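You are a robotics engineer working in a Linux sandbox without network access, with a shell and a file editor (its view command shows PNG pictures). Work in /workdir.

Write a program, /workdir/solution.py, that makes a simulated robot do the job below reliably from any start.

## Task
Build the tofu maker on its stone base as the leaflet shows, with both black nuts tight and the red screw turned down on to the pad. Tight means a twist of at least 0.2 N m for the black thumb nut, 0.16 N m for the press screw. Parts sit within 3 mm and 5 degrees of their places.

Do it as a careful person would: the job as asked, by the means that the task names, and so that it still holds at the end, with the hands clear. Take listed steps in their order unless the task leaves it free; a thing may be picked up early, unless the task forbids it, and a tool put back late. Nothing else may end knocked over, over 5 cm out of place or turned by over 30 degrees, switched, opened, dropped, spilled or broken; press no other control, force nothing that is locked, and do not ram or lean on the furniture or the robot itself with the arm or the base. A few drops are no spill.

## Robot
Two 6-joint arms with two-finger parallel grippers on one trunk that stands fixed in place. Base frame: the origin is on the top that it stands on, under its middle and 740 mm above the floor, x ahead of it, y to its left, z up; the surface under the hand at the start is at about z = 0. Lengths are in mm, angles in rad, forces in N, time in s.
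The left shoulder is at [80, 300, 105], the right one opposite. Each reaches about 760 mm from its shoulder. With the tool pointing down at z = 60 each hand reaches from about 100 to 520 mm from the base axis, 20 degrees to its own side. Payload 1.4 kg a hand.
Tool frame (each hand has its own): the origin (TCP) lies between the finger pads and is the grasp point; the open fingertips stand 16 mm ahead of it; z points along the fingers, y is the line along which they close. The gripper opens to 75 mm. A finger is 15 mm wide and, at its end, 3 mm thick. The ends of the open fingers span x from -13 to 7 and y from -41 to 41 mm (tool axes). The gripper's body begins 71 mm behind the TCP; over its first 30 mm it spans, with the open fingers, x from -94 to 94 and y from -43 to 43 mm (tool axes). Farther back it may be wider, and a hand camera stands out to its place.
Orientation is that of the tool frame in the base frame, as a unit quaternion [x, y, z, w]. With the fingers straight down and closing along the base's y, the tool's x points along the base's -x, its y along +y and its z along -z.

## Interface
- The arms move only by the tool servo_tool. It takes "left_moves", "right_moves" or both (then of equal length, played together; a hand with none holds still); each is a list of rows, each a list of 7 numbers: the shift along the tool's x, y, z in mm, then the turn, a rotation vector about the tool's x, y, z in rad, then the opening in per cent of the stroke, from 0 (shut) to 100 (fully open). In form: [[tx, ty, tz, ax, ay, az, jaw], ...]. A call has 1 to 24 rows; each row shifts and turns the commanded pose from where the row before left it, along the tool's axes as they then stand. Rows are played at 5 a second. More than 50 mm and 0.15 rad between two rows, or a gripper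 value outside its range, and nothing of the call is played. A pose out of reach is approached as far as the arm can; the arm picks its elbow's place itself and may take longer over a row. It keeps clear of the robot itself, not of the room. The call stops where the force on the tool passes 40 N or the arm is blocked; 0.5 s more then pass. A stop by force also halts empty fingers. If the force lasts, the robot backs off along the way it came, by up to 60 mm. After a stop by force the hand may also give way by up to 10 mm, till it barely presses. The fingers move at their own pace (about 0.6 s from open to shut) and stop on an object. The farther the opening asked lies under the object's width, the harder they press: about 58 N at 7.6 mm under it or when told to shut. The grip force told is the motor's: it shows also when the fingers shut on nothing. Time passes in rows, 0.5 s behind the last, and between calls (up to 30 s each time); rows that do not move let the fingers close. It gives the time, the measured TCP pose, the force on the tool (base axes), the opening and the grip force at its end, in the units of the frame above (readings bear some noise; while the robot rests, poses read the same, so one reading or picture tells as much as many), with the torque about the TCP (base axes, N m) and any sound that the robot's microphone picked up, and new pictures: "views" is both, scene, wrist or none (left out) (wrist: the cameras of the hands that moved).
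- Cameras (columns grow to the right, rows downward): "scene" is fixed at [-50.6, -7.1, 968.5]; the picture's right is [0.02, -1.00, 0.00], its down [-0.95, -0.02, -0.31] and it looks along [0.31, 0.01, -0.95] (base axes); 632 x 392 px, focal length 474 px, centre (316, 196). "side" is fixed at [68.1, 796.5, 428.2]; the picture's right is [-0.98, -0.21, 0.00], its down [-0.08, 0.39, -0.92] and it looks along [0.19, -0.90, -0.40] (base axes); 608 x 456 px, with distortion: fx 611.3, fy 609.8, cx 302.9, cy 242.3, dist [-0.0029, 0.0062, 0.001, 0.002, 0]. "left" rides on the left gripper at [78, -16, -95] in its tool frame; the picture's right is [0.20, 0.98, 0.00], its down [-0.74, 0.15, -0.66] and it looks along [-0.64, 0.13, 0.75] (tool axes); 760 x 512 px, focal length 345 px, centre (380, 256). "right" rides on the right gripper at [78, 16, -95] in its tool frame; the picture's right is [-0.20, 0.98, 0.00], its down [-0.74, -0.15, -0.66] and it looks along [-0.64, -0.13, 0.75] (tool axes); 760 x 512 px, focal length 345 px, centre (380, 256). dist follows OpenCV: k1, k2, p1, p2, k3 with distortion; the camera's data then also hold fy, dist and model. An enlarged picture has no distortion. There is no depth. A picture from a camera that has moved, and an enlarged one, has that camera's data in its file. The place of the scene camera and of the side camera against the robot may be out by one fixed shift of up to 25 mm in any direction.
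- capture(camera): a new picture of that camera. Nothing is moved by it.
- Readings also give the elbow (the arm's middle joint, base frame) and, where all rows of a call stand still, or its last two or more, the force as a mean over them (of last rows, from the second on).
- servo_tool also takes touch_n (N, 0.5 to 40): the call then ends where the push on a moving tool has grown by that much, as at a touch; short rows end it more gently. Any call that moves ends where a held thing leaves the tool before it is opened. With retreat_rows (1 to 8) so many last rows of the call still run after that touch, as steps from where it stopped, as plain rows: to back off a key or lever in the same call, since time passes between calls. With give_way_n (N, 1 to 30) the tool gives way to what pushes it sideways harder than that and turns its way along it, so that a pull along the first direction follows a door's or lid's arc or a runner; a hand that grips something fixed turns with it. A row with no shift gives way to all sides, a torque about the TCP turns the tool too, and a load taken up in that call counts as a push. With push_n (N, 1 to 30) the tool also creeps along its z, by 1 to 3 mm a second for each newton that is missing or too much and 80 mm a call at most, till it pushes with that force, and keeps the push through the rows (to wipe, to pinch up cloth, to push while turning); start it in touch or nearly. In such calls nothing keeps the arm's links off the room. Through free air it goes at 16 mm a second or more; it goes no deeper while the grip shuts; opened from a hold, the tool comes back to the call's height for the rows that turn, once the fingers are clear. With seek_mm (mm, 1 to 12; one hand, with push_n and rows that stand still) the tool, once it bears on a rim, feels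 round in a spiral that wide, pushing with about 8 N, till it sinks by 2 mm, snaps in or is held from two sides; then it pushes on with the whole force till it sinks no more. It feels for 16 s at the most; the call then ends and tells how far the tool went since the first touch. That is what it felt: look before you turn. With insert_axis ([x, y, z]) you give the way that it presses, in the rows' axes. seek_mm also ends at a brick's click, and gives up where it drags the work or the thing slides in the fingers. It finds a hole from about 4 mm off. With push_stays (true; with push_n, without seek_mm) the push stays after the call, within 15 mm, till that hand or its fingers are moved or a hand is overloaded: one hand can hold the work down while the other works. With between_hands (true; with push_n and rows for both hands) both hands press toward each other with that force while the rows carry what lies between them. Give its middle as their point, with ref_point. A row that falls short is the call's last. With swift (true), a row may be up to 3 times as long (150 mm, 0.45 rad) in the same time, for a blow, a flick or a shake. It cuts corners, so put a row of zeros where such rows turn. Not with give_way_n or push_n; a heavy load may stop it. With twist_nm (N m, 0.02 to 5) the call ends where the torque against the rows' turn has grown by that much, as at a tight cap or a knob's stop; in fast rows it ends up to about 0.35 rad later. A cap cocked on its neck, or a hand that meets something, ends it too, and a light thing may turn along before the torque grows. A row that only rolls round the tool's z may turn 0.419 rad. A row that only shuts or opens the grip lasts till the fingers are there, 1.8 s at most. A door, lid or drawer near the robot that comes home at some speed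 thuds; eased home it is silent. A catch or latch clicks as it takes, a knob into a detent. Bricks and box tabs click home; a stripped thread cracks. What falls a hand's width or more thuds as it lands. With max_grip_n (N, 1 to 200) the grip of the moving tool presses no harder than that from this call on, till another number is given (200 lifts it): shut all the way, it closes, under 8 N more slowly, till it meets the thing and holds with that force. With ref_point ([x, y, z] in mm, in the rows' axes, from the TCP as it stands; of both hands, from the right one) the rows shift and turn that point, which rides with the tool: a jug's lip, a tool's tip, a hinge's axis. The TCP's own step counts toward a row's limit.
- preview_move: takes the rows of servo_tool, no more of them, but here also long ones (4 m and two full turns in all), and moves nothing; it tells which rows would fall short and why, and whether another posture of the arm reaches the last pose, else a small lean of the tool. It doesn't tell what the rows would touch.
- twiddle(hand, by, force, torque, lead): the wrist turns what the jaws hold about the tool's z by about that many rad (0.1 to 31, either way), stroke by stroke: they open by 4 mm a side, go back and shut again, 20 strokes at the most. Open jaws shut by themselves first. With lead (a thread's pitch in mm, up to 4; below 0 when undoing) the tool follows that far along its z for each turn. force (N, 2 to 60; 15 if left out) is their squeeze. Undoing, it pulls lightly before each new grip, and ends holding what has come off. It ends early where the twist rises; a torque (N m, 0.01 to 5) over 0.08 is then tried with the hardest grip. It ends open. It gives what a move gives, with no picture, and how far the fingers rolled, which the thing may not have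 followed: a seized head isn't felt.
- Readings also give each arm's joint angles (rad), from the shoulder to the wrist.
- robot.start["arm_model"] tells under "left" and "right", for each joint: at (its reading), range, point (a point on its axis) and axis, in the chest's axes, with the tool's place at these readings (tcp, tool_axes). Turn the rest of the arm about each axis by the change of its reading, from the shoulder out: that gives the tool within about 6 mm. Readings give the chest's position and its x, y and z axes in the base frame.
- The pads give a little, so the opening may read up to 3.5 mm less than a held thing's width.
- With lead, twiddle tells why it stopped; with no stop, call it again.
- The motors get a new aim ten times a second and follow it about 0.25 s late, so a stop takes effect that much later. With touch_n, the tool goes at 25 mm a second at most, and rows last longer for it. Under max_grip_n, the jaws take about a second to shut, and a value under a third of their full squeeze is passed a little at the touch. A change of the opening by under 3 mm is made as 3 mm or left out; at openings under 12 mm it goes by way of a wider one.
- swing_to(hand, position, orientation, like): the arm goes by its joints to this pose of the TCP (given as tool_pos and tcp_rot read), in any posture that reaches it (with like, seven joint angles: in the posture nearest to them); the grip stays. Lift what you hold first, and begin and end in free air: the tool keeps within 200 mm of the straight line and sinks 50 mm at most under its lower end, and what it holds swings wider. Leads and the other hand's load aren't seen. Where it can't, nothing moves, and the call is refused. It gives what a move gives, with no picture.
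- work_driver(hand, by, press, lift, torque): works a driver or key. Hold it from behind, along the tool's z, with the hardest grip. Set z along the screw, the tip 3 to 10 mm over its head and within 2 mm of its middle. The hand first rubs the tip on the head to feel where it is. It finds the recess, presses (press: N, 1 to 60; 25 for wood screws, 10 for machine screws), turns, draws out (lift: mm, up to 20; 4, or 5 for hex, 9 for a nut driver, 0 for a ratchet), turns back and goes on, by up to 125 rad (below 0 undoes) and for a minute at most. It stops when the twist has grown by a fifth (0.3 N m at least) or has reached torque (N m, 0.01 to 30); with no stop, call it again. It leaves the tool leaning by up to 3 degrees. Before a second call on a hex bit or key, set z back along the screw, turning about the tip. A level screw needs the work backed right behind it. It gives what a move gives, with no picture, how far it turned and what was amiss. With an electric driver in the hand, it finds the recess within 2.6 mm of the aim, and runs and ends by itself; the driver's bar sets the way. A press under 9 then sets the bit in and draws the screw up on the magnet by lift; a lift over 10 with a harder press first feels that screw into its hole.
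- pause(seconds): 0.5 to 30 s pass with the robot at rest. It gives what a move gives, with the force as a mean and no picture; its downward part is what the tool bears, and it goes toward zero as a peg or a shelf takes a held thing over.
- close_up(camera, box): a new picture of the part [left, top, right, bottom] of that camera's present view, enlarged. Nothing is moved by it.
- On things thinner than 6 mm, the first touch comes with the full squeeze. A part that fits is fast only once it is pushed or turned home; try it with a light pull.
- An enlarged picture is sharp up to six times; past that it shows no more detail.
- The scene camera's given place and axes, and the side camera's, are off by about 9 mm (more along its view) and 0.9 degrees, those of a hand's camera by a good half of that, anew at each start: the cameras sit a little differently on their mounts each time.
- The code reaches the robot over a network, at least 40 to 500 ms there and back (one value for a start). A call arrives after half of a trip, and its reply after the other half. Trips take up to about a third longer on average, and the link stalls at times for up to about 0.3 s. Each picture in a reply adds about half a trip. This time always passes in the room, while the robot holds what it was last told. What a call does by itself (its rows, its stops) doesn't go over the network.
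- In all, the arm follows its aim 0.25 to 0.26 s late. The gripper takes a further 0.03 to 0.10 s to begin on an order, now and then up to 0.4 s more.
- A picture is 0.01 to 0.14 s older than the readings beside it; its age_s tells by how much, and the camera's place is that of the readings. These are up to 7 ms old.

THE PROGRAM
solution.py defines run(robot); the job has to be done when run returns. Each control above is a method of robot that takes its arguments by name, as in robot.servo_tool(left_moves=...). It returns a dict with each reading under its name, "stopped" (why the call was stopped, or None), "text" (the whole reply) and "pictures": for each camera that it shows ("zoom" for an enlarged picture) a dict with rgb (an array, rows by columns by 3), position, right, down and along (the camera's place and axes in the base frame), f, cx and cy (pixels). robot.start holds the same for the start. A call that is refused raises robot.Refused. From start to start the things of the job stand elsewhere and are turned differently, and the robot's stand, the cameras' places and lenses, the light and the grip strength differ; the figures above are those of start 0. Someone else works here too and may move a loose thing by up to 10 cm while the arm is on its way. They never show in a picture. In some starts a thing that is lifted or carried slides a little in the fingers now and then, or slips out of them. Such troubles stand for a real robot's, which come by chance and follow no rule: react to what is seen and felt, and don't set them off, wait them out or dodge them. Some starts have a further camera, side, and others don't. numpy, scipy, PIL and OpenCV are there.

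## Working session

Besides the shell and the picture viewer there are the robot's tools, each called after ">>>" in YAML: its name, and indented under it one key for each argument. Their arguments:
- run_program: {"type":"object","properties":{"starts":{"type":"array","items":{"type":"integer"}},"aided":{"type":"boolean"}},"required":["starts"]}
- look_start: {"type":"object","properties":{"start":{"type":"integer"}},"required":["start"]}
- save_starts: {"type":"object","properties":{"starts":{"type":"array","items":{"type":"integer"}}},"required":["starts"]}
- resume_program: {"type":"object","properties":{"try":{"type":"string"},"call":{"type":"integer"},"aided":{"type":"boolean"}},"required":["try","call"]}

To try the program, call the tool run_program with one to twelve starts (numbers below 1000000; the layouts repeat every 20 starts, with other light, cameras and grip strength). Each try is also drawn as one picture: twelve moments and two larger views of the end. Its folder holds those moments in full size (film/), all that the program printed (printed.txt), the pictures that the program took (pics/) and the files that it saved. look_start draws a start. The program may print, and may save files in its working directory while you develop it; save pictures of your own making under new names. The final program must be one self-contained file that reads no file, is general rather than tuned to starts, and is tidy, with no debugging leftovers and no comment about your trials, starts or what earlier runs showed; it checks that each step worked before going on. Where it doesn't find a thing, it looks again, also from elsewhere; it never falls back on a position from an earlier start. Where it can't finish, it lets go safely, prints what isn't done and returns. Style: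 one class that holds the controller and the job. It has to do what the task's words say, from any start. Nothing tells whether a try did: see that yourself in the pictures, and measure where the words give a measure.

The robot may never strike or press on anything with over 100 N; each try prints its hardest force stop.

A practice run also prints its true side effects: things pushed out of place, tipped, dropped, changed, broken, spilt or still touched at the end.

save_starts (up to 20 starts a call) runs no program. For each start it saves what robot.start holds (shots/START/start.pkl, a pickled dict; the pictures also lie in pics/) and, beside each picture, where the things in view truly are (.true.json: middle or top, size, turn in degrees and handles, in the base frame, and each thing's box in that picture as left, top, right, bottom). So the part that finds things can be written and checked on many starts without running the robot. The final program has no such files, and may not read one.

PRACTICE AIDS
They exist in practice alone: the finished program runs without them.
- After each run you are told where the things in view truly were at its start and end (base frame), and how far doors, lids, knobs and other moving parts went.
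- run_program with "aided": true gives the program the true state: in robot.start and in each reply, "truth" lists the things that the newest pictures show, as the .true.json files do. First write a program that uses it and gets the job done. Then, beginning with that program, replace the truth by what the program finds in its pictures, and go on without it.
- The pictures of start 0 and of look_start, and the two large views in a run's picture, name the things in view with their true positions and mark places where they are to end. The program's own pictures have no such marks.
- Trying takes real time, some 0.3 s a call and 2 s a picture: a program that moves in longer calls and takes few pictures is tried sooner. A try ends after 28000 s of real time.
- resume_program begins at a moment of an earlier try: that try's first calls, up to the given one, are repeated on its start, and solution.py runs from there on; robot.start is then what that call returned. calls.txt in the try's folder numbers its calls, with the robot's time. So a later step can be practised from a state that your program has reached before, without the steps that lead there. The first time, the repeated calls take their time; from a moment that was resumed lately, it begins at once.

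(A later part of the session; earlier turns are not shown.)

```bash
cd /workdir && cat src/i_handle.py
```

```text
    # ------------------------------------------------------------ choosing holds

    def cost_at(self, arm, tool, opening, thing, rises, bound=np.inf, slant=0.0):
        """How cramped the hand and its joints are at heights above a pose; infinite where that passes a bound. A pose
        that has been tried in this step costs more, and is not tried a third time."""
        path = [None]
        for rise in rises:
            path.append(angles_for(arm, backed(tool, rise, slant), path[-1], 2.5 * DEG))
            if path[-1] is None:
                return np.inf
        tries = sum(np.linalg.norm(gap(tool, tried) * (1, 1, 1, 60, 60, 60)) < 18 for tried in arm.tried)
        cost = 15 * DEG / min(joint_room(arm, angles) for angles in path[1:]) + (6 * tries if tries < 2 else np.inf)
        for angles in path[1:]:
            room = self.clearance(arm, angles, opening, thing, None, 14.0) if cost < bound else 0
            if room < 1.5:
                return np.inf
            cost += 12 / room - 12 / 14
        return cost

    def ways_to_hold(self, arm, thing, place, grips, final=False):
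        """For each grip that will do with a thing at a place: the least cost, and the turn and opening for it."""
        spec, ways = HOLDS[thing.kind], {}
        rises = np.linspace(spec.free_at + 1, spec.entry + 8, 4) if final else (1, 12, 25, 50)
        for gape in [spec.gape - 2] if final else [18, 9]:
            opening = min(STROKE, spec.width + gape)
            for k in [k for k in grips if k not in ways]:
                least, (awkward, grip) = np.inf, spec.grips[k]
                for spin in spec.spins:
                    tool = place @ spin @ grip
                    level = abs(tool[2, 1]) < 10 * DEG and awkwardness(shifted(tool, Z), opening) < np.inf
                    cost = self.cost_at(arm, tool, opening, thing, rises, least) if level else np.inf
                    if cost < least:
                        least = cost
                        ways[k] = SimpleNamespace(cost=cost + awkward / 2 + 3 * (gape == 9), spin=spin, opening=opening)
        return ways

    @staticmethod
    def best_hold(thing, takes, puts):
        """The best grip among those that do both for taking and for putting, or None."""
        spec = HOLDS[thing.kind]
        holds = [SimpleNamespace(cost=takes[k].cost + puts[k].cost, grip=spec.grips[k][1], width=spec.width, slant=0.0,
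                                 take=takes[k].spin, put=puts[k].spin, opening=takes[k].opening)
                 for k in takes if k in puts]
        return min(holds, key=lambda hold: hold.cost, default=None)

    def free_spots(self, thing, spots):
        """Those of some poses on the table that are free, each with a cost; the roomiest and nearest first."""
        free = []
        for spot in spots:
            room, (x, y) = 40.0, spot[:2, 3]
            for body in self.things + self.holders + self.fences + [MAST]:
                if body is not thing and room > 12:
                    room = distance_between(body.shape, body.local, thing.shape, spot, room)
            if room > 12:
                free.append((np.hypot(x - 60, abs(y) + 300) / 100 + max(200 - x, 0) / 30 + 20 / room, spot))
        return sorted(free, key=lambda entry: entry[0])

    def random_spots(self, thing, rest):
        """Free poses on the table in which a thing lies as it does at rest; the same ones till a plan fails."""
        places = np.random.default_rng(self.dead_ends).uniform((185, -210, 0, 0), (440, 230, 0, 2 * np.pi), (700, 4))
        return self.free_spots(thing, [flat_pose(*place) @ rest for place in places])[:200]

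    def plan_ferry(self, taker, thing, puts):
        """The arm, hold and spot that best bring an upright thing to where a hand can take it on, or None."""
        every, plans = range(len(HOLDS[thing.kind].grips)), []
        bringers = [(arm, self.ways_to_hold(arm, thing, thing.local, every)) for arm in self.arms]
        bringers = [(arm, takes) for arm, takes in bringers if takes]
        if not bringers or thing.kind == "screw":
            return None
        yaws = np.arange(0, 180, 30) * DEG if len(HOLDS[thing.kind].spins) == 2 else [0.0]
        spots = [flat_pose(x, y, 0, yaw) for x in range(150, 421, 20) for y in range(-160, 141, 20) for yaw in yaws]
        for cost, spot in self.free_spots(thing, spots)[:200]:
            taking = self.best_hold(thing, self.ways_to_hold(taker, thing, spot, puts), puts)
            for arm, takes in bringers if taking else []:
                hold = self.best_hold(thing, takes, self.ways_to_hold(arm, thing, spot, takes))
                if hold:
                    total = cost + taking.cost + hold.cost
                    plans.append(SimpleNamespace(cost=total, arm=arm, hold=hold, spot=spot @ hold.put, tip=np.eye(4)))
            if len(plans) >= 12:
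                break
        return min(plans, key=lambda plan: plan.cost, default=None)

    def plan_turn(self, taker, thing, puts):
        """The first of the fewest moves that bring a thing, however it lies, to where a hand can take it; or None."""
        kind, pinches, spins = thing.kind, pinches_of(thing.kind), np.array(HOLDS[thing.kind].spins)
        rests, tips = rests_of(kind), (0, -1, 1) if kind in TIPS else (0,)
        spots = [self.random_spots(thing, rest) for rest in rests]
        leaving = np.array([[awkwardness(rest @ pinches.grips, pinches.widths) + abs(tip) / 2
                             for rest in rests_of(kind, tip)] for tip in tips])

        @cache
        def ahead(moves):
            """For each rest and pinch, how awkward it is at best to go on from there in so many more moves."""
            if moves:
                return leaving.min(0) + (leaving[0] + pinches.unsure + ahead(moves - 1).min(0)).min(1, keepdims=True)
            return np.where(np.arange(len(rests))[:, None] == 0, leaving.min(0), np.inf)

        @cache
        def tip_for(rest, k):
            return inverse(rests[rest]) @ rests_of(kind, tips[leaving[:, rest, k].argmin()])[rest]

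        def cost_of(arm, k, place, bound):
            opening = pinches.widths[k] + PINCH_GAPE
            return self.cost_at(arm, place @ pinches.grips[k], opening, thing, (4, 15, 35, 55), bound, PINCH_SLANT)

        @cache
        def goes_on(rest, n, moves):
            spot = spots[rest][n][1]
            if moves:
                return any(takes(spot, moves - 1, 30, 7))
            return any(way.cost < 15 for way in self.ways_to_hold(taker, thing, spot, puts).values())

        @cache
        def put(a, k, moves):
            """How an arm can leave the thing from a pinch, so many moves from the end: cost, spot and tip; or None."""
            costs = ((cost + cost_of(self.arms[a], k, spot @ tip_for(rest, k), 9), rest, n)
                     for rest in np.flatnonzero(ahead(moves)[:, k] < np.inf)
                     for n, (cost, spot) in enumerate(spots[rest]))
            fitting = ((cost, rest, n) for cost, rest, n in costs if cost < np.inf and (moves or goes_on(rest, n, 0)))
            return next(((cost, spots[rest][n][1], tip_for(rest, k))
                         for cost, rest, n in sorted(itertools.islice(fitting, 8)) if goes_on(rest, n, moves)), None)

        def takes(place, moves, tries, bound):
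            costs = awkwardness(place @ spins[:, None] @ pinches.grips, pinches.widths)
            costs += pinches.unsure + ahead(moves).min(0)
            order = np.argsort(costs * self.draws.uniform(1, 1.5, costs.shape), axis=None)[:np.isfinite(costs).sum()]
            options = ((s, k) for s, k in zip(*np.unravel_index(order, costs.shape)) if slides_on(kind, k))
            for (s, k), (a, arm) in itertools.product(itertools.islice(options, tries), enumerate(self.arms)):
                cost = costs[s, k] + cost_of(arm, k, place @ spins[s], bound)
                if cost < np.inf and put(a, k, moves):
                    width, (more, spot, tip) = pinches.widths[k], put(a, k, moves)
                    hold = SimpleNamespace(grip=pinches.grips[k], take=spins[s], width=width,
                                           opening=width + PINCH_GAPE, slant=PINCH_SLANT)
                    yield SimpleNamespace(cost=cost + more, arm=arm, hold=hold, spot=spot, tip=tip)

        for moves in range(3):
            plans = list(itertools.islice(takes(thing.local, moves, 600, np.inf), 6))
            if plans:
                log("turn plan", moves, [round(float(plan.cost), 1) for plan in plans])
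                return min(plans, key=lambda plan: plan.cost)
        return None

    # ------------------------------------------------------------ picking and placing

    def steer(self, arm, wanted, within, tries=3):
        """Looks and corrects till the tool is near the pose that wanted() gives: within (level mm, upright mm, deg).
        Gives how many times that it is still off."""
        for attempt in range(tries + 1):
            miss = gap(arm.tool.local, wanted())
            off = (np.array([np.hypot(*miss[:2]), abs(miss[2]), np.linalg.norm(miss[3:]) / DEG]) / within).max()
            if off < 1 or attempt == tries:
                return off
            self.glide(arm, wanted(), 12, look=True)

    def pick(self, arm, thing, hold):
        """Takes a thing and lifts it."""
        def over(rise):
            return backed(thing.local @ hold.take @ hold.grip, rise, hold.slant)

        sure = SEEN if thing.checked else FOUND - 0.06
        arm.tried.append(over(0))
        self.travel(arm, over(50), hold.opening)
        self.confirm(thing, sure)
        self.steer(arm, partial(over, 25), (3, 4, 2))
        self.confirm(thing, sure)
        if self.steer(arm, partial(over, -1 if hold.slant else 0), (2, 2, 1.5), 5) > 2.3:
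            thing.fall = 0
            raise Trouble("the fingers do not get down round the " + thing.kind)
        self.set_jaw(arm, 0, rest=2, max_grip_n=200)
        if not -4.5 < arm.opening - hold.width < 5:
            self.set_jaw(arm, hold.opening, rest=2)
            thing.fall = 0
            raise Trouble("the fingers do not close on the " + thing.kind)
        thing.hold, thing.seats, thing.returning = hold, [thing.local @ hold.take], False
        thing.checked, thing.levels = False, [0.0, SLAB_TOP, thing.local[2, 3]]
        slide = between(np.eye(4), inverse(arm.tool.local) @ thing.seats[0] @ hold.grip) * (1, 0, 1, 0, 1, 0)
        in_hand = nudged(np.eye(4), slide) @ inverse(hold.grip)
        self.relocate(thing, in_hand, ON_TABLE, arm.tool)
        thing.slack, thing.usual = carried(spread(1.2, 0.5, 1.2, 1, 2, 1), in_hand), 0.75
        arm.held = thing
        self.lift(arm, 35, look=True)

    def tool_for(self, arm, goal, rise=0.0):
        """The tool's pose that brings what it holds to a goal, or that far above it."""
        return shifted(goal @ inverse(arm.held.local), Z * rise)

    def offset_from(self, arm, goal):
        return world(arm.held)[:3, 3] - goal[:3, 3]

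    def relax(self, arm):
        """Takes the strain off the arm where it stands."""
        self.play(arm, [slack_aim(arm, arm.angles)], rest=1)

    def let_go(self, arm, gape, fall):
        """Opens the fingers and rises; what was held may sink by so much. Gives the thing."""
        self.relax(arm)
        thing = self.release(arm, fall)
        self.set_jaw(arm, min(STROKE, arm.opening + gape), rest=2)
        if thing.hold.slant:
            self.glide(arm, arm.tool.local @ pose(-Z * thing.hold.slant), 8)
        self.lift(arm, 30)
        return thing

    def sink(self, arm, goal, end):
        """Lowers what is held in short steps till it is that high over its goal or rests on something."""
        heights = [np.inf, np.inf, self.offset_from(arm, goal)[2]]
        while end + 0.5 < heights[-1] < heights[-3] - 2.5:
            self.glide(arm, self.tool_for(arm, goal, max(heights[-1] - 4.5, end - 3)), 3, free=False)
            heights.append(self.offset_from(arm, goal)[2])

    def bear(self, arm, goal, shifts, load):
        """Aims what is held at level shifts from its goal, bearing down on whatever holds it up with a load (N)."""
        centre = self.tool_for(arm, goal, self.offset_from(arm, goal)[2])
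        path = path_through(arm, [shifted(centre, np.r_[shift, 0]) for shift in shifts], arm.angles)
        if path is None:
            raise Trouble("a pose is out of the %s arm's reach" % arm.hand)
        self.play(arm, aims_for(arm, path[1:] + strain(arm, world(arm.held)[:3, 3], -Z * load)))

    def work_in(self, arm, goal, home, widest):
        """Slides what is held round widening circles about its goal; tells whether it sank on the way."""
        aim, level = np.split(self.offset_from(arm, goal()), [2])
        centre, radius, spots, angle = np.zeros(2), 4.0, [], np.arctan2(-aim[1], -aim[0]) - np.pi / 4
        while radius <= widest:
            angles = angle + np.arange(7) * np.pi / 12
            arc = centre + radius * np.c_[np.cos(angles), np.sin(angles)]
            arc += np.maximum(1 - np.arange(7) / 4, 0)[:, None] * (aim - arc[0])
            self.bear(arm, goal(), arc[1:], 3.0)
            aim, angle, offset = arc[-1], angles[-1], self.offset_from(arm, goal())
            log("   stir", radius, centre, aim, d6(gap(goal(), world(arm.held))), arm.force)
            spots.append(offset[:2])
            if offset[2] < max(home, level - 5):
                return True
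            if len(spots) == 4:
                centre, radius, spots = np.clip(centre - 1.3 * np.mean(spots, axis=0), -7, 7), radius + 1.5, []
                self.look(arm)
        return False

    def lower(self, arm, goal, entry, end, home):
        """Lowers what is held from above the height entry to the height end over the place that goal() gives. It is in
        once it is under the height home."""
        arm.held.seats.append(goal())
        if arm.held.kind not in THREADS:
            arm.held.levels.append(goal()[2, 3])
        self.travel(arm, self.tool_for(arm, goal(), entry + 14))
        if SLAB_TOP - 5 < goal()[2, 3] < SLAB_TOP + 5:
            self.confirm(self.named("base")[0], 0.3)
        widest, height, dodge = HOLDS[arm.held.kind].stir if entry > FREE_ENTRY else 4, entry, np.zeros(6)
        for _ in range(40 // widest if entry > FREE_ENTRY else 2):
            self.steer(arm, lambda: self.tool_for(arm, nudged(goal(), dodge), height + 4), (1.2, 2.5, 1))
            for _ in range(8):
                self.sink(arm, nudged(goal(), dodge), end)
                self.look(arm)
                log("   sunk", d6(gap(goal(), world(arm.held))), arm.force)
                if self.offset_from(arm, goal())[2] < home:
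                    return
                if not self.work_in(arm, goal, home, widest):
                    break
            height = self.offset_from(arm, goal())[2] + 2
            dodge = self.draws.uniform(-1, 1, 6) * (1.5, 0.5, 0, 0, 2 * DEG, 0.3 * DEG)
            self.glide(arm, self.tool_for(arm, goal(), height + 8), 8, look=True)
            if any(thing.placed for thing in self.doubtful()):
                break
        raise Trouble("the %s does not go in" % arm.held.kind)

    def stand_down(self, arm, place, entry=FREE_ENTRY, tip=np.eye(4)):
        """Sets what is held at a place where it stands free, or lets it go tipped so that it sinks into that place."""
        self.lower(arm, lambda: place @ tip, entry, 0, 4)
        thing = self.let_go(arm, min(14, arm.held.hold.opening - arm.held.hold.width), 1)
        thing.local = thing.local @ inverse(tip)
        if self.inspect(thing) is None:
            raise Trouble("the %s is not where it was set down" % thing.kind)

    def spare_spot(self, arm):
        """A free pose on the table at which a hand can leave what it holds, or None."""
        thing = arm.held
        rests = np.array([rest @ spin for rest in rests_of(thing.kind) for spin in HOLDS[thing.kind].spins])
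        costs = awkwardness(rests @ inverse(thing.local), thing.hold.width)
        spots = self.random_spots(thing, rests[costs.argmin()]) if costs.min() < np.inf else []
        return next((spot for _, spot in spots
                     if self.cost_at(arm, self.tool_for(arm, spot), thing.hold.opening, thing, (2, 25, 50)) < 9), None)

    def put_back(self, arm):
        """Sets what is held down where it was taken; on a free spot if that was on other parts or has failed."""
        thing, origin = arm.held, arm.held.seats[0]
        foot = apply(origin, thing.shape.skin)[:, 2].min()
        spot = self.spare_spot(arm) if thing.returning or foot > 16 else None
        thing.returning = True
        if spot is None:
            self.stand_down(arm, origin, HOLDS[thing.kind].entry if foot > 3 else FREE_ENTRY)
        else:
            self.stand_down(arm, spot)

    def plan_fetch(self, thing, goal):
        """The next move toward setting a thing at a goal, by the left hand if it can, and without turning the thing
        over if it can; the last move has no spot."""
        takers = []
        for arm in self.arms:
            place = self.facing(arm, goal, 0, 0) if thing.kind in THREADS else goal
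            puts = self.ways_to_hold(arm, thing, place, range(len(HOLDS[thing.kind].grips)), final=True)
            hold = self.best_hold(thing, self.ways_to_hold(arm, thing, thing.local, puts), puts)
            if hold:
                return SimpleNamespace(arm=arm, hold=hold, spot=None)
            move = puts and self.plan_ferry(arm, thing, puts)
            if move:
                return move
            takers.append((arm, puts))
        for arm, puts in takers:
            move = puts and self.plan_turn(arm, thing, puts)
            if move:
                return move
        thing.fall, self.left.tried, self.right.tried = 0, [], []
        self.dead_ends += 1
        raise Trouble("no hand can get at the " + thing.kind)

    def fetch(self, thing, goal):
        """Takes a thing with a hand that can set it at a goal, by way of spots on the table if need be."""
        for _ in range(5):
            move = self.plan_fetch(thing, goal)
            log("MOVE", thing.kind, move.arm.hand, move.hold.width, move.hold.slant, move.hold.grip[:3, 3], None if move.spot is None else (move.spot[:3, 3], move.spot[:3, 2]))
            self.pick(move.arm, thing, move.hold)
            if move.spot is None:
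                return move.arm
            move.arm.tried.append(move.spot @ move.tip @ move.hold.grip)
            self.stand_down(move.arm, move.spot, tip=move.tip)
        raise Trouble("the %s does not come to lie within reach" % thing.kind)

    @staticmethod
    def sits(actual, kind, place, within=2.6):
        """Tells whether a pose of a part is at a place, by so many mm and a few degrees."""
        misses = [gap(place @ spin, actual) for spin in HOLDS[kind].spins[:2]]
        if len(HOLDS[kind].spins) > 2:
            misses = [np.r_[misses[0][:3], cross(Z, actual[:3, 2])]]
        return any(max(np.hypot(*miss[:2]), abs(miss[2])) < within and np.linalg.norm(miss[3:]) < 4 * DEG
                   for miss in misses)

    def set_in(self, thing, place):
        """Fetches a part, sets it at the place that place() gives, and checks that it sits there."""
        if self.sits(thing.local, thing.kind, place()):
            return
        arm = self.fetch(thing, place())
        spec, put = HOLDS[thing.kind], thing.hold.put
        self.lower(arm, lambda: place() @ put, spec.entry, spec.free_at, spec.home)
        for _ in range(2):
            offset = self.offset_from(arm, place())
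            if np.hypot(*offset[:2]) > 1.2:
                self.glide(arm, self.tool_for(arm, place() @ put, offset[2]), 3, free=False)
        view = self.inspect(self.let_go(arm, spec.gape, max(self.offset_from(arm, place())[2], 0) + 1))
        log("SET", thing.kind, d6(gap(place() @ put, thing.local)))
        if view is None or not self.sits(thing.local, thing.kind, place()):
            raise Trouble("the %s does not sit in its place" % thing.kind)
        self.tie(thing, place() @ put, spread(0.7, 0.7, 0.2, 0.3, 0.15, 0.5))
        self.observe([view], 3)
```

```bash
cd /workdir && cat src/j_turn.py src/k_job.py src/z_run.py
```

```text
    # ------------------------------------------------------------ screwing
    # The wrist cannot point straight down at this height, so the leaning hand swings round the thread's axis.

    def facing(self, arm, seat, height, angle):
        """A threaded part's pose at a height over its seat, turned by an angle from the way the arm reaches out."""
        out = seat[:3, 3] - arm.linkage.point[0]
        return flat_pose(*(seat[:3, 3] + Z * height), np.arctan2(out[1], out[0]) + angle)

    def widest_swing(self, arm, seat, height, grip, choices):
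        """The first of the angles (deg) to which the hand can swing either way."""
        for angle in np.array(choices) * DEG:
            if all(angles_for(arm, self.facing(arm, seat, height, way * angle) @ grip) is not None for way in (1, -1)):
                return angle
        raise Trouble("the %s hand has no room to turn" % arm.hand)

    def swing(self, arm, start, grip, by, sink=0.0, load=0.0, **options):
        """Sets the jaws, then turns the hand about a pose's upright as it sinks; tells if the twist stopped it."""
        count = int(abs(by) / 0.125) + 1
        steps = [start @ flat_pose(0, 0, -sink * s, by * s) @ grip for s in np.arange(1, count + 1) / count]
        path = path_through(arm, steps, arm.angles)
        if path is None:
            raise Trouble("a pose is out of the %s arm's reach" % arm.hand)
        stopped = self.play(arm, [None] + aims_for(arm, path[1:] + strain(arm, start[:3, 3], -Z * load)), **options)
        log("swing", round(by / DEG), stopped, d6(gap(steps[-1], arm.tool.local)), arm.force, arm.torque.round(2).tolist(), arm.opening, self.robot.last["t"])
        return stopped

    def holds_fast(self, arm):
        """Tells whether what is in the hand stays down under a light pull."""
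        height, point = arm.tool.local[2, 3], world(arm.held)[:3, 3]
        self.play(arm, [slack_aim(arm, arm.angles) + strain(arm, point, Z * pull) for pull in (0, 2.5, 5, 7)], rest=1)
        self.relax(arm)
        log("pull", arm.tool.local[2, 3] - height, arm.force)
        return arm.tool.local[2, 3] - height < 2.5

    def start_thread(self, arm, seat):
        """Sets what is held on its thread and turns it till that holds it; then leaves it to the thread."""
        spec, unveer = HOLDS[arm.held.kind], flat_pose(0, 0, 0, np.pi - yaw_of(arm.held.hold.grip))
        for _ in range(3):
            grip = unveer @ inverse(arm.held.local)
            first = self.widest_swing(arm, seat(), spec.entry + 16, grip, range(60, 0, -10)) - 5 * DEG
            self.lower(arm, lambda: self.facing(arm, seat(), 0, first) @ unveer, spec.entry, spec.free_at, spec.home)
            height, grip = self.offset_from(arm, seat())[2], unveer @ inverse(arm.held.local)
            last = self.widest_swing(arm, seat(), height, grip, (60, 45, 30, 15))
            self.swing(arm, self.facing(arm, seat(), height, first), grip, -first - last, load=3.0, look=True)
            if self.holds_fast(arm):
                return self.inspect(self.let_go(arm, spec.gape, 1))
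        raise Trouble("the %s does not take on its thread" % arm.held.kind)

    def regrip(self, arm, thing, seat, grip, most, look=False):
        """Opens the fingers and swings them back round a part, lobe by lobe, up to an angle; gives that angle."""
        ahead = self.facing(arm, seat, max(thing.local[2, 3] - seat[2, 3], 0), 0)
        now = wrap(yaw_of(arm.tool.local @ inverse(grip)) - yaw_of(ahead))
        by = min((most + 8 * DEG - now) // (60 * DEG) * 60 * DEG, most - now)
        arm.jaw = HOLDS[thing.kind].width + 16
        self.swing(arm, ahead @ flat_pose(0, 0, 0, now), grip, by)
        wanted = ahead @ flat_pose(0, 0, 0, now + by) @ grip
        miss = gap(arm.tool.local, wanted)[:3]
        arm.command = shifted(arm.command, -0.6 * miss)
        if look or np.linalg.norm(miss) > 2:
            self.glide(arm, wanted, 5, look=look, free=False)
        return now + by

    def run_down(self, arm, thing, seat, grip, free):
        """Turns a started part in light strokes till it meets its seat; adds the twists read as it ran to free."""
        thread = THREADS[thing.kind]
        for count in range(50):
            half = self.widest_swing(arm, seat(), max(thing.local[2, 3] - seat()[2, 3], 0), grip, (60, 45, 30))
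            first = self.regrip(arm, thing, seat(), grip, half, look=count % 3 == 0)
            height = max(thing.local[2, 3] - seat()[2, 3], 0)
            start, arm.jaw = self.facing(arm, seat(), height, first), 0
            sink = min(height, thread.pitch * (first + half) / (2 * np.pi))
            stopped = self.swing(arm, start, grip, -first - half, sink, max_grip_n=thread.squeeze, twist_nm=0.15)
            if not -4.5 < arm.opening - HOLDS[thing.kind].width < 5:
                raise Trouble("the fingers do not close on the " + thing.kind)
            yaw = yaw_of(arm.tool.local @ inverse(grip))
            height = max(height - thread.pitch * wrap(yaw_of(start) - yaw) / (2 * np.pi), 0)
            thing.local = flat_pose(*(seat()[:3, 3] + Z * height), yaw)
            self.loosen(thing, spread(0.1, 0.1, 0.3, 0.1, 0.1, 3))
            if stopped or height < 0.3 and count % 6 == 5:
                return
            free.append(arm.torque[2])
        raise Trouble("the %s does not run down" % thing.kind)

    def tighten(self, arm, thing, seat, grip, free):
        """Turns a seated part on in small steps; tells whether it took its twist. Free is the reading with no twist."""
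        tight = THREADS[thing.kind].tight
        self.regrip(arm, thing, seat(), grip, 55 * DEG, look=True)
        self.set_jaw(arm, 0, max_grip_n=200)
        aim, start, twists = present_aim(arm), arm.angles, [0.0]
        about, held = thing.local[:3, 3], arm.tool.local
        for angle in np.arange(1.5, 60, 1.5) * DEG:
            angles = angles_for(arm, pose(about, turn(-Z * angle)) @ pose(-about) @ held, start)
            if angles is None:
                break
            self.play(arm, [aim + angles - start], rest=2)
            twists.append(arm.torque[2] - free)
            if twists[-1] > tight:
                self.play(arm, [], rest=2)
                twists.append(arm.torque[2] - free)
            log("tight", round(angle / DEG, 1), d6(gap(held, arm.tool.local)), arm.force, np.round(twists[-2:], 2).tolist(), arm.opening)
            if min(twists[-2:]) > tight:
                return True
        return False

    def on_thread(self, thing, seat):
        offset = thing.local[:3, 3] - seat[:3, 3]
        return thing.fall is None and np.hypot(*offset[:2]) < 4 and -4 < offset[2] < HOLDS[thing.kind].home

    def screw_on(self, thing, seat):
        """Fetches a threaded part unless it is on its thread, turns it down to seat() and tightens it."""
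        arm, spec = self.left, HOLDS[thing.kind]
        grip, free = spec.grips[0][1], []
        if not self.on_thread(thing, seat()):
            self.start_thread(self.fetch(thing, seat()), seat)
        if not self.on_thread(thing, seat()):
            raise Trouble("the %s is not on its thread" % thing.kind)
        height = thing.local[2, 3] - seat()[2, 3]
        angle = wrap(yaw_of(thing.local) - yaw_of(self.facing(arm, seat(), 0, 0)), 60 * DEG)
        self.relocate(thing, self.facing(arm, seat(), height, angle), spread(0.5, 0.5, 1, 0.1, 0.1, 3))
        self.travel(arm, self.facing(arm, seat(), height + 35, angle) @ grip, spec.width + 16)
        self.steer(arm, lambda: self.facing(arm, seat(), height + 20, angle) @ grip, (3, 4, 2))
        self.steer(arm, lambda: self.facing(arm, seat(), height, angle) @ grip, (2, 2, 2))
        try:
            for _ in range(5):
                self.run_down(arm, thing, seat, grip, free)
                if self.tighten(arm, thing, seat, grip, np.median(free or [0.1])):
                    break
            else:
                raise Trouble("the %s does not come tight" % thing.kind)
        finally:
            thing.fall, thing.levels = 0, [seat()[2, 3]]
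            self.relax(arm)
            self.set_jaw(arm, spec.width + 16, rest=2)
            self.lift(arm, 30)
        self.inspect(thing)
        log("SET", thing.kind, thing.local[:3, 3] - seat()[:3, 3])
        if thing.fall is not None or not self.sits(thing.local, thing.kind, seat(), 3):
            raise Trouble("the %s is not down on its seat" % thing.kind)

    # ------------------------------------------------------------ the job

    def on_base(self, x, y, z, yaw=0.0):
        return self.named("base")[0].local @ flat_pose(x, y, z, yaw)

    def over_base(self, thing, point=(0, 0, 0)):
        """Where a point of a thing lies in the base's frame."""
        return apply(inverse(self.on_base(0, 0, 0)) @ world(thing), point)

    def plate_place(self):
        return self.on_base(0, 0, SLAB_TOP)

    def long_wall_place(self, side):
        """Midway between plate and rail, and in line with the other long wall."""
        others = [self.over_base(wall)[0] for wall in self.named("long wall", True)]
        plate = self.over_base(self.named("plate")[0])
        along, across = np.clip([sum(others[:1]), plate[1]], -1, 1)
        return self.on_base(along, side * LONG_WALL_Y + across / 2, SLAB_TOP)

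    def short_wall_place(self, end):
        """Across the notches of both long walls."""
        notches = [max((self.over_base(wall, (way * SHORT_WALL_X, 0, 45)) for way in (1, -1)), key=lambda p: end * p[0])
                   for wall in self.named("long wall")]
        middle, across = np.mean(notches, axis=0), notches[0] - notches[1]
        return self.on_base(*middle[:2], SLAB_TOP, np.arctan2(across[1], across[0]))

    def board_place(self):
        """As near to the base's middle as the walls allow."""
        middle = np.array([np.mean([self.over_base(wall, Z * 55)[axis] for wall in self.named(kind)])
                           for axis, kind in enumerate(("short wall", "long wall"))])
        return self.on_base(*(middle - np.clip(middle, -0.7, 0.7)), SLAB_TOP + WALL_HEIGHT - 12)

    def pad_place(self):
        return self.on_base(*self.over_base(self.named("board")[0], Z * 32)[:2], SLAB_TOP + WALL_HEIGHT + 20)

    def beam_place(self):
        return self.on_base(0, 0, SHOULDER)

    def nut_place(self, end):
        return self.on_base(end * POST_X, 0, SHOULDER + 20)

    def screw_place(self):
        return self.on_base(*self.over_base(self.named("beam")[0], Z * 20)[:2], SLAB_TOP + WALL_HEIGHT + 36)

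    def steps(self):
        """The leaflet's steps in their order: a kind of part, and what gives its place."""
        return [("plate", self.plate_place),
                ("long wall", partial(self.long_wall_place, 1)), ("long wall", partial(self.long_wall_place, -1)),
                ("short wall", partial(self.short_wall_place, 1)), ("short wall", partial(self.short_wall_place, -1)),
                ("board", self.board_place), ("pad", self.pad_place), ("beam", self.beam_place),
                ("nut", partial(self.nut_place, 1)), ("nut", partial(self.nut_place, -1)), ("screw", self.screw_place)]

    def next_step(self):
        for kind, place in self.steps():
            if not any(np.linalg.norm(thing.local[:3, 3] - place()[:3, 3]) < 15 for thing in self.named(kind, True)):
                return kind, place
        return None

    def install(self, kind, place):
        """Sets in a part of a kind: one that has been handled if there is one, or else the nearest."""
        thing = min(self.named(kind, False),
                    key=lambda thing: (thing.hold is None, np.linalg.norm(thing.local[:3, 3] - place()[:3, 3])))
        (self.screw_on if kind in THREADS else self.set_in)(thing, place)
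        thing.placed, self.left.tried, self.right.tried = True, [], []

    def advance(self):
        """Does the first step that is not done; tells whether there was one."""
        self.take_stock()
        step = self.next_step()
        if step:
            self.install(*step)
        return bool(step)

    def persist(self, action, tries=8):
        """Does an action, beginning it anew after each mishap."""
        for _ in range(tries - 1):
            try:
                return action()
            except self.mishaps as trouble:
                log("TROUBLE", self.robot.n, trouble)
                print("%s; trying again" % trouble)
        return action()

    def withdraw(self):
        """Sets down whatever is held and takes the hands clear."""
        for arm in self.arms:
            if arm.held:
                self.put_back(arm)
            self.park(arm)

    def build(self):
        try:
            for arm in self.arms:
                self.calibrate(arm)
            self.persist(self.survey, 3)
            if all(self.persist(self.advance) for _ in range(2 * len(KIT))):
                raise Trouble("parts keep coming out of their places")
            print("The tofu maker is built.")
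        except self.mishaps as trouble:
            undone = self.missing() + [thing.kind for thing in self.things if not thing.placed]
            print("Not done (%s): %s." % (trouble, ", ".join(kind for kind in undone if kind != "base")))
        with suppress(*self.mishaps):
            self.persist(self.withdraw, 4)


def run(robot):
    TofuBuilder(robot).build()
```

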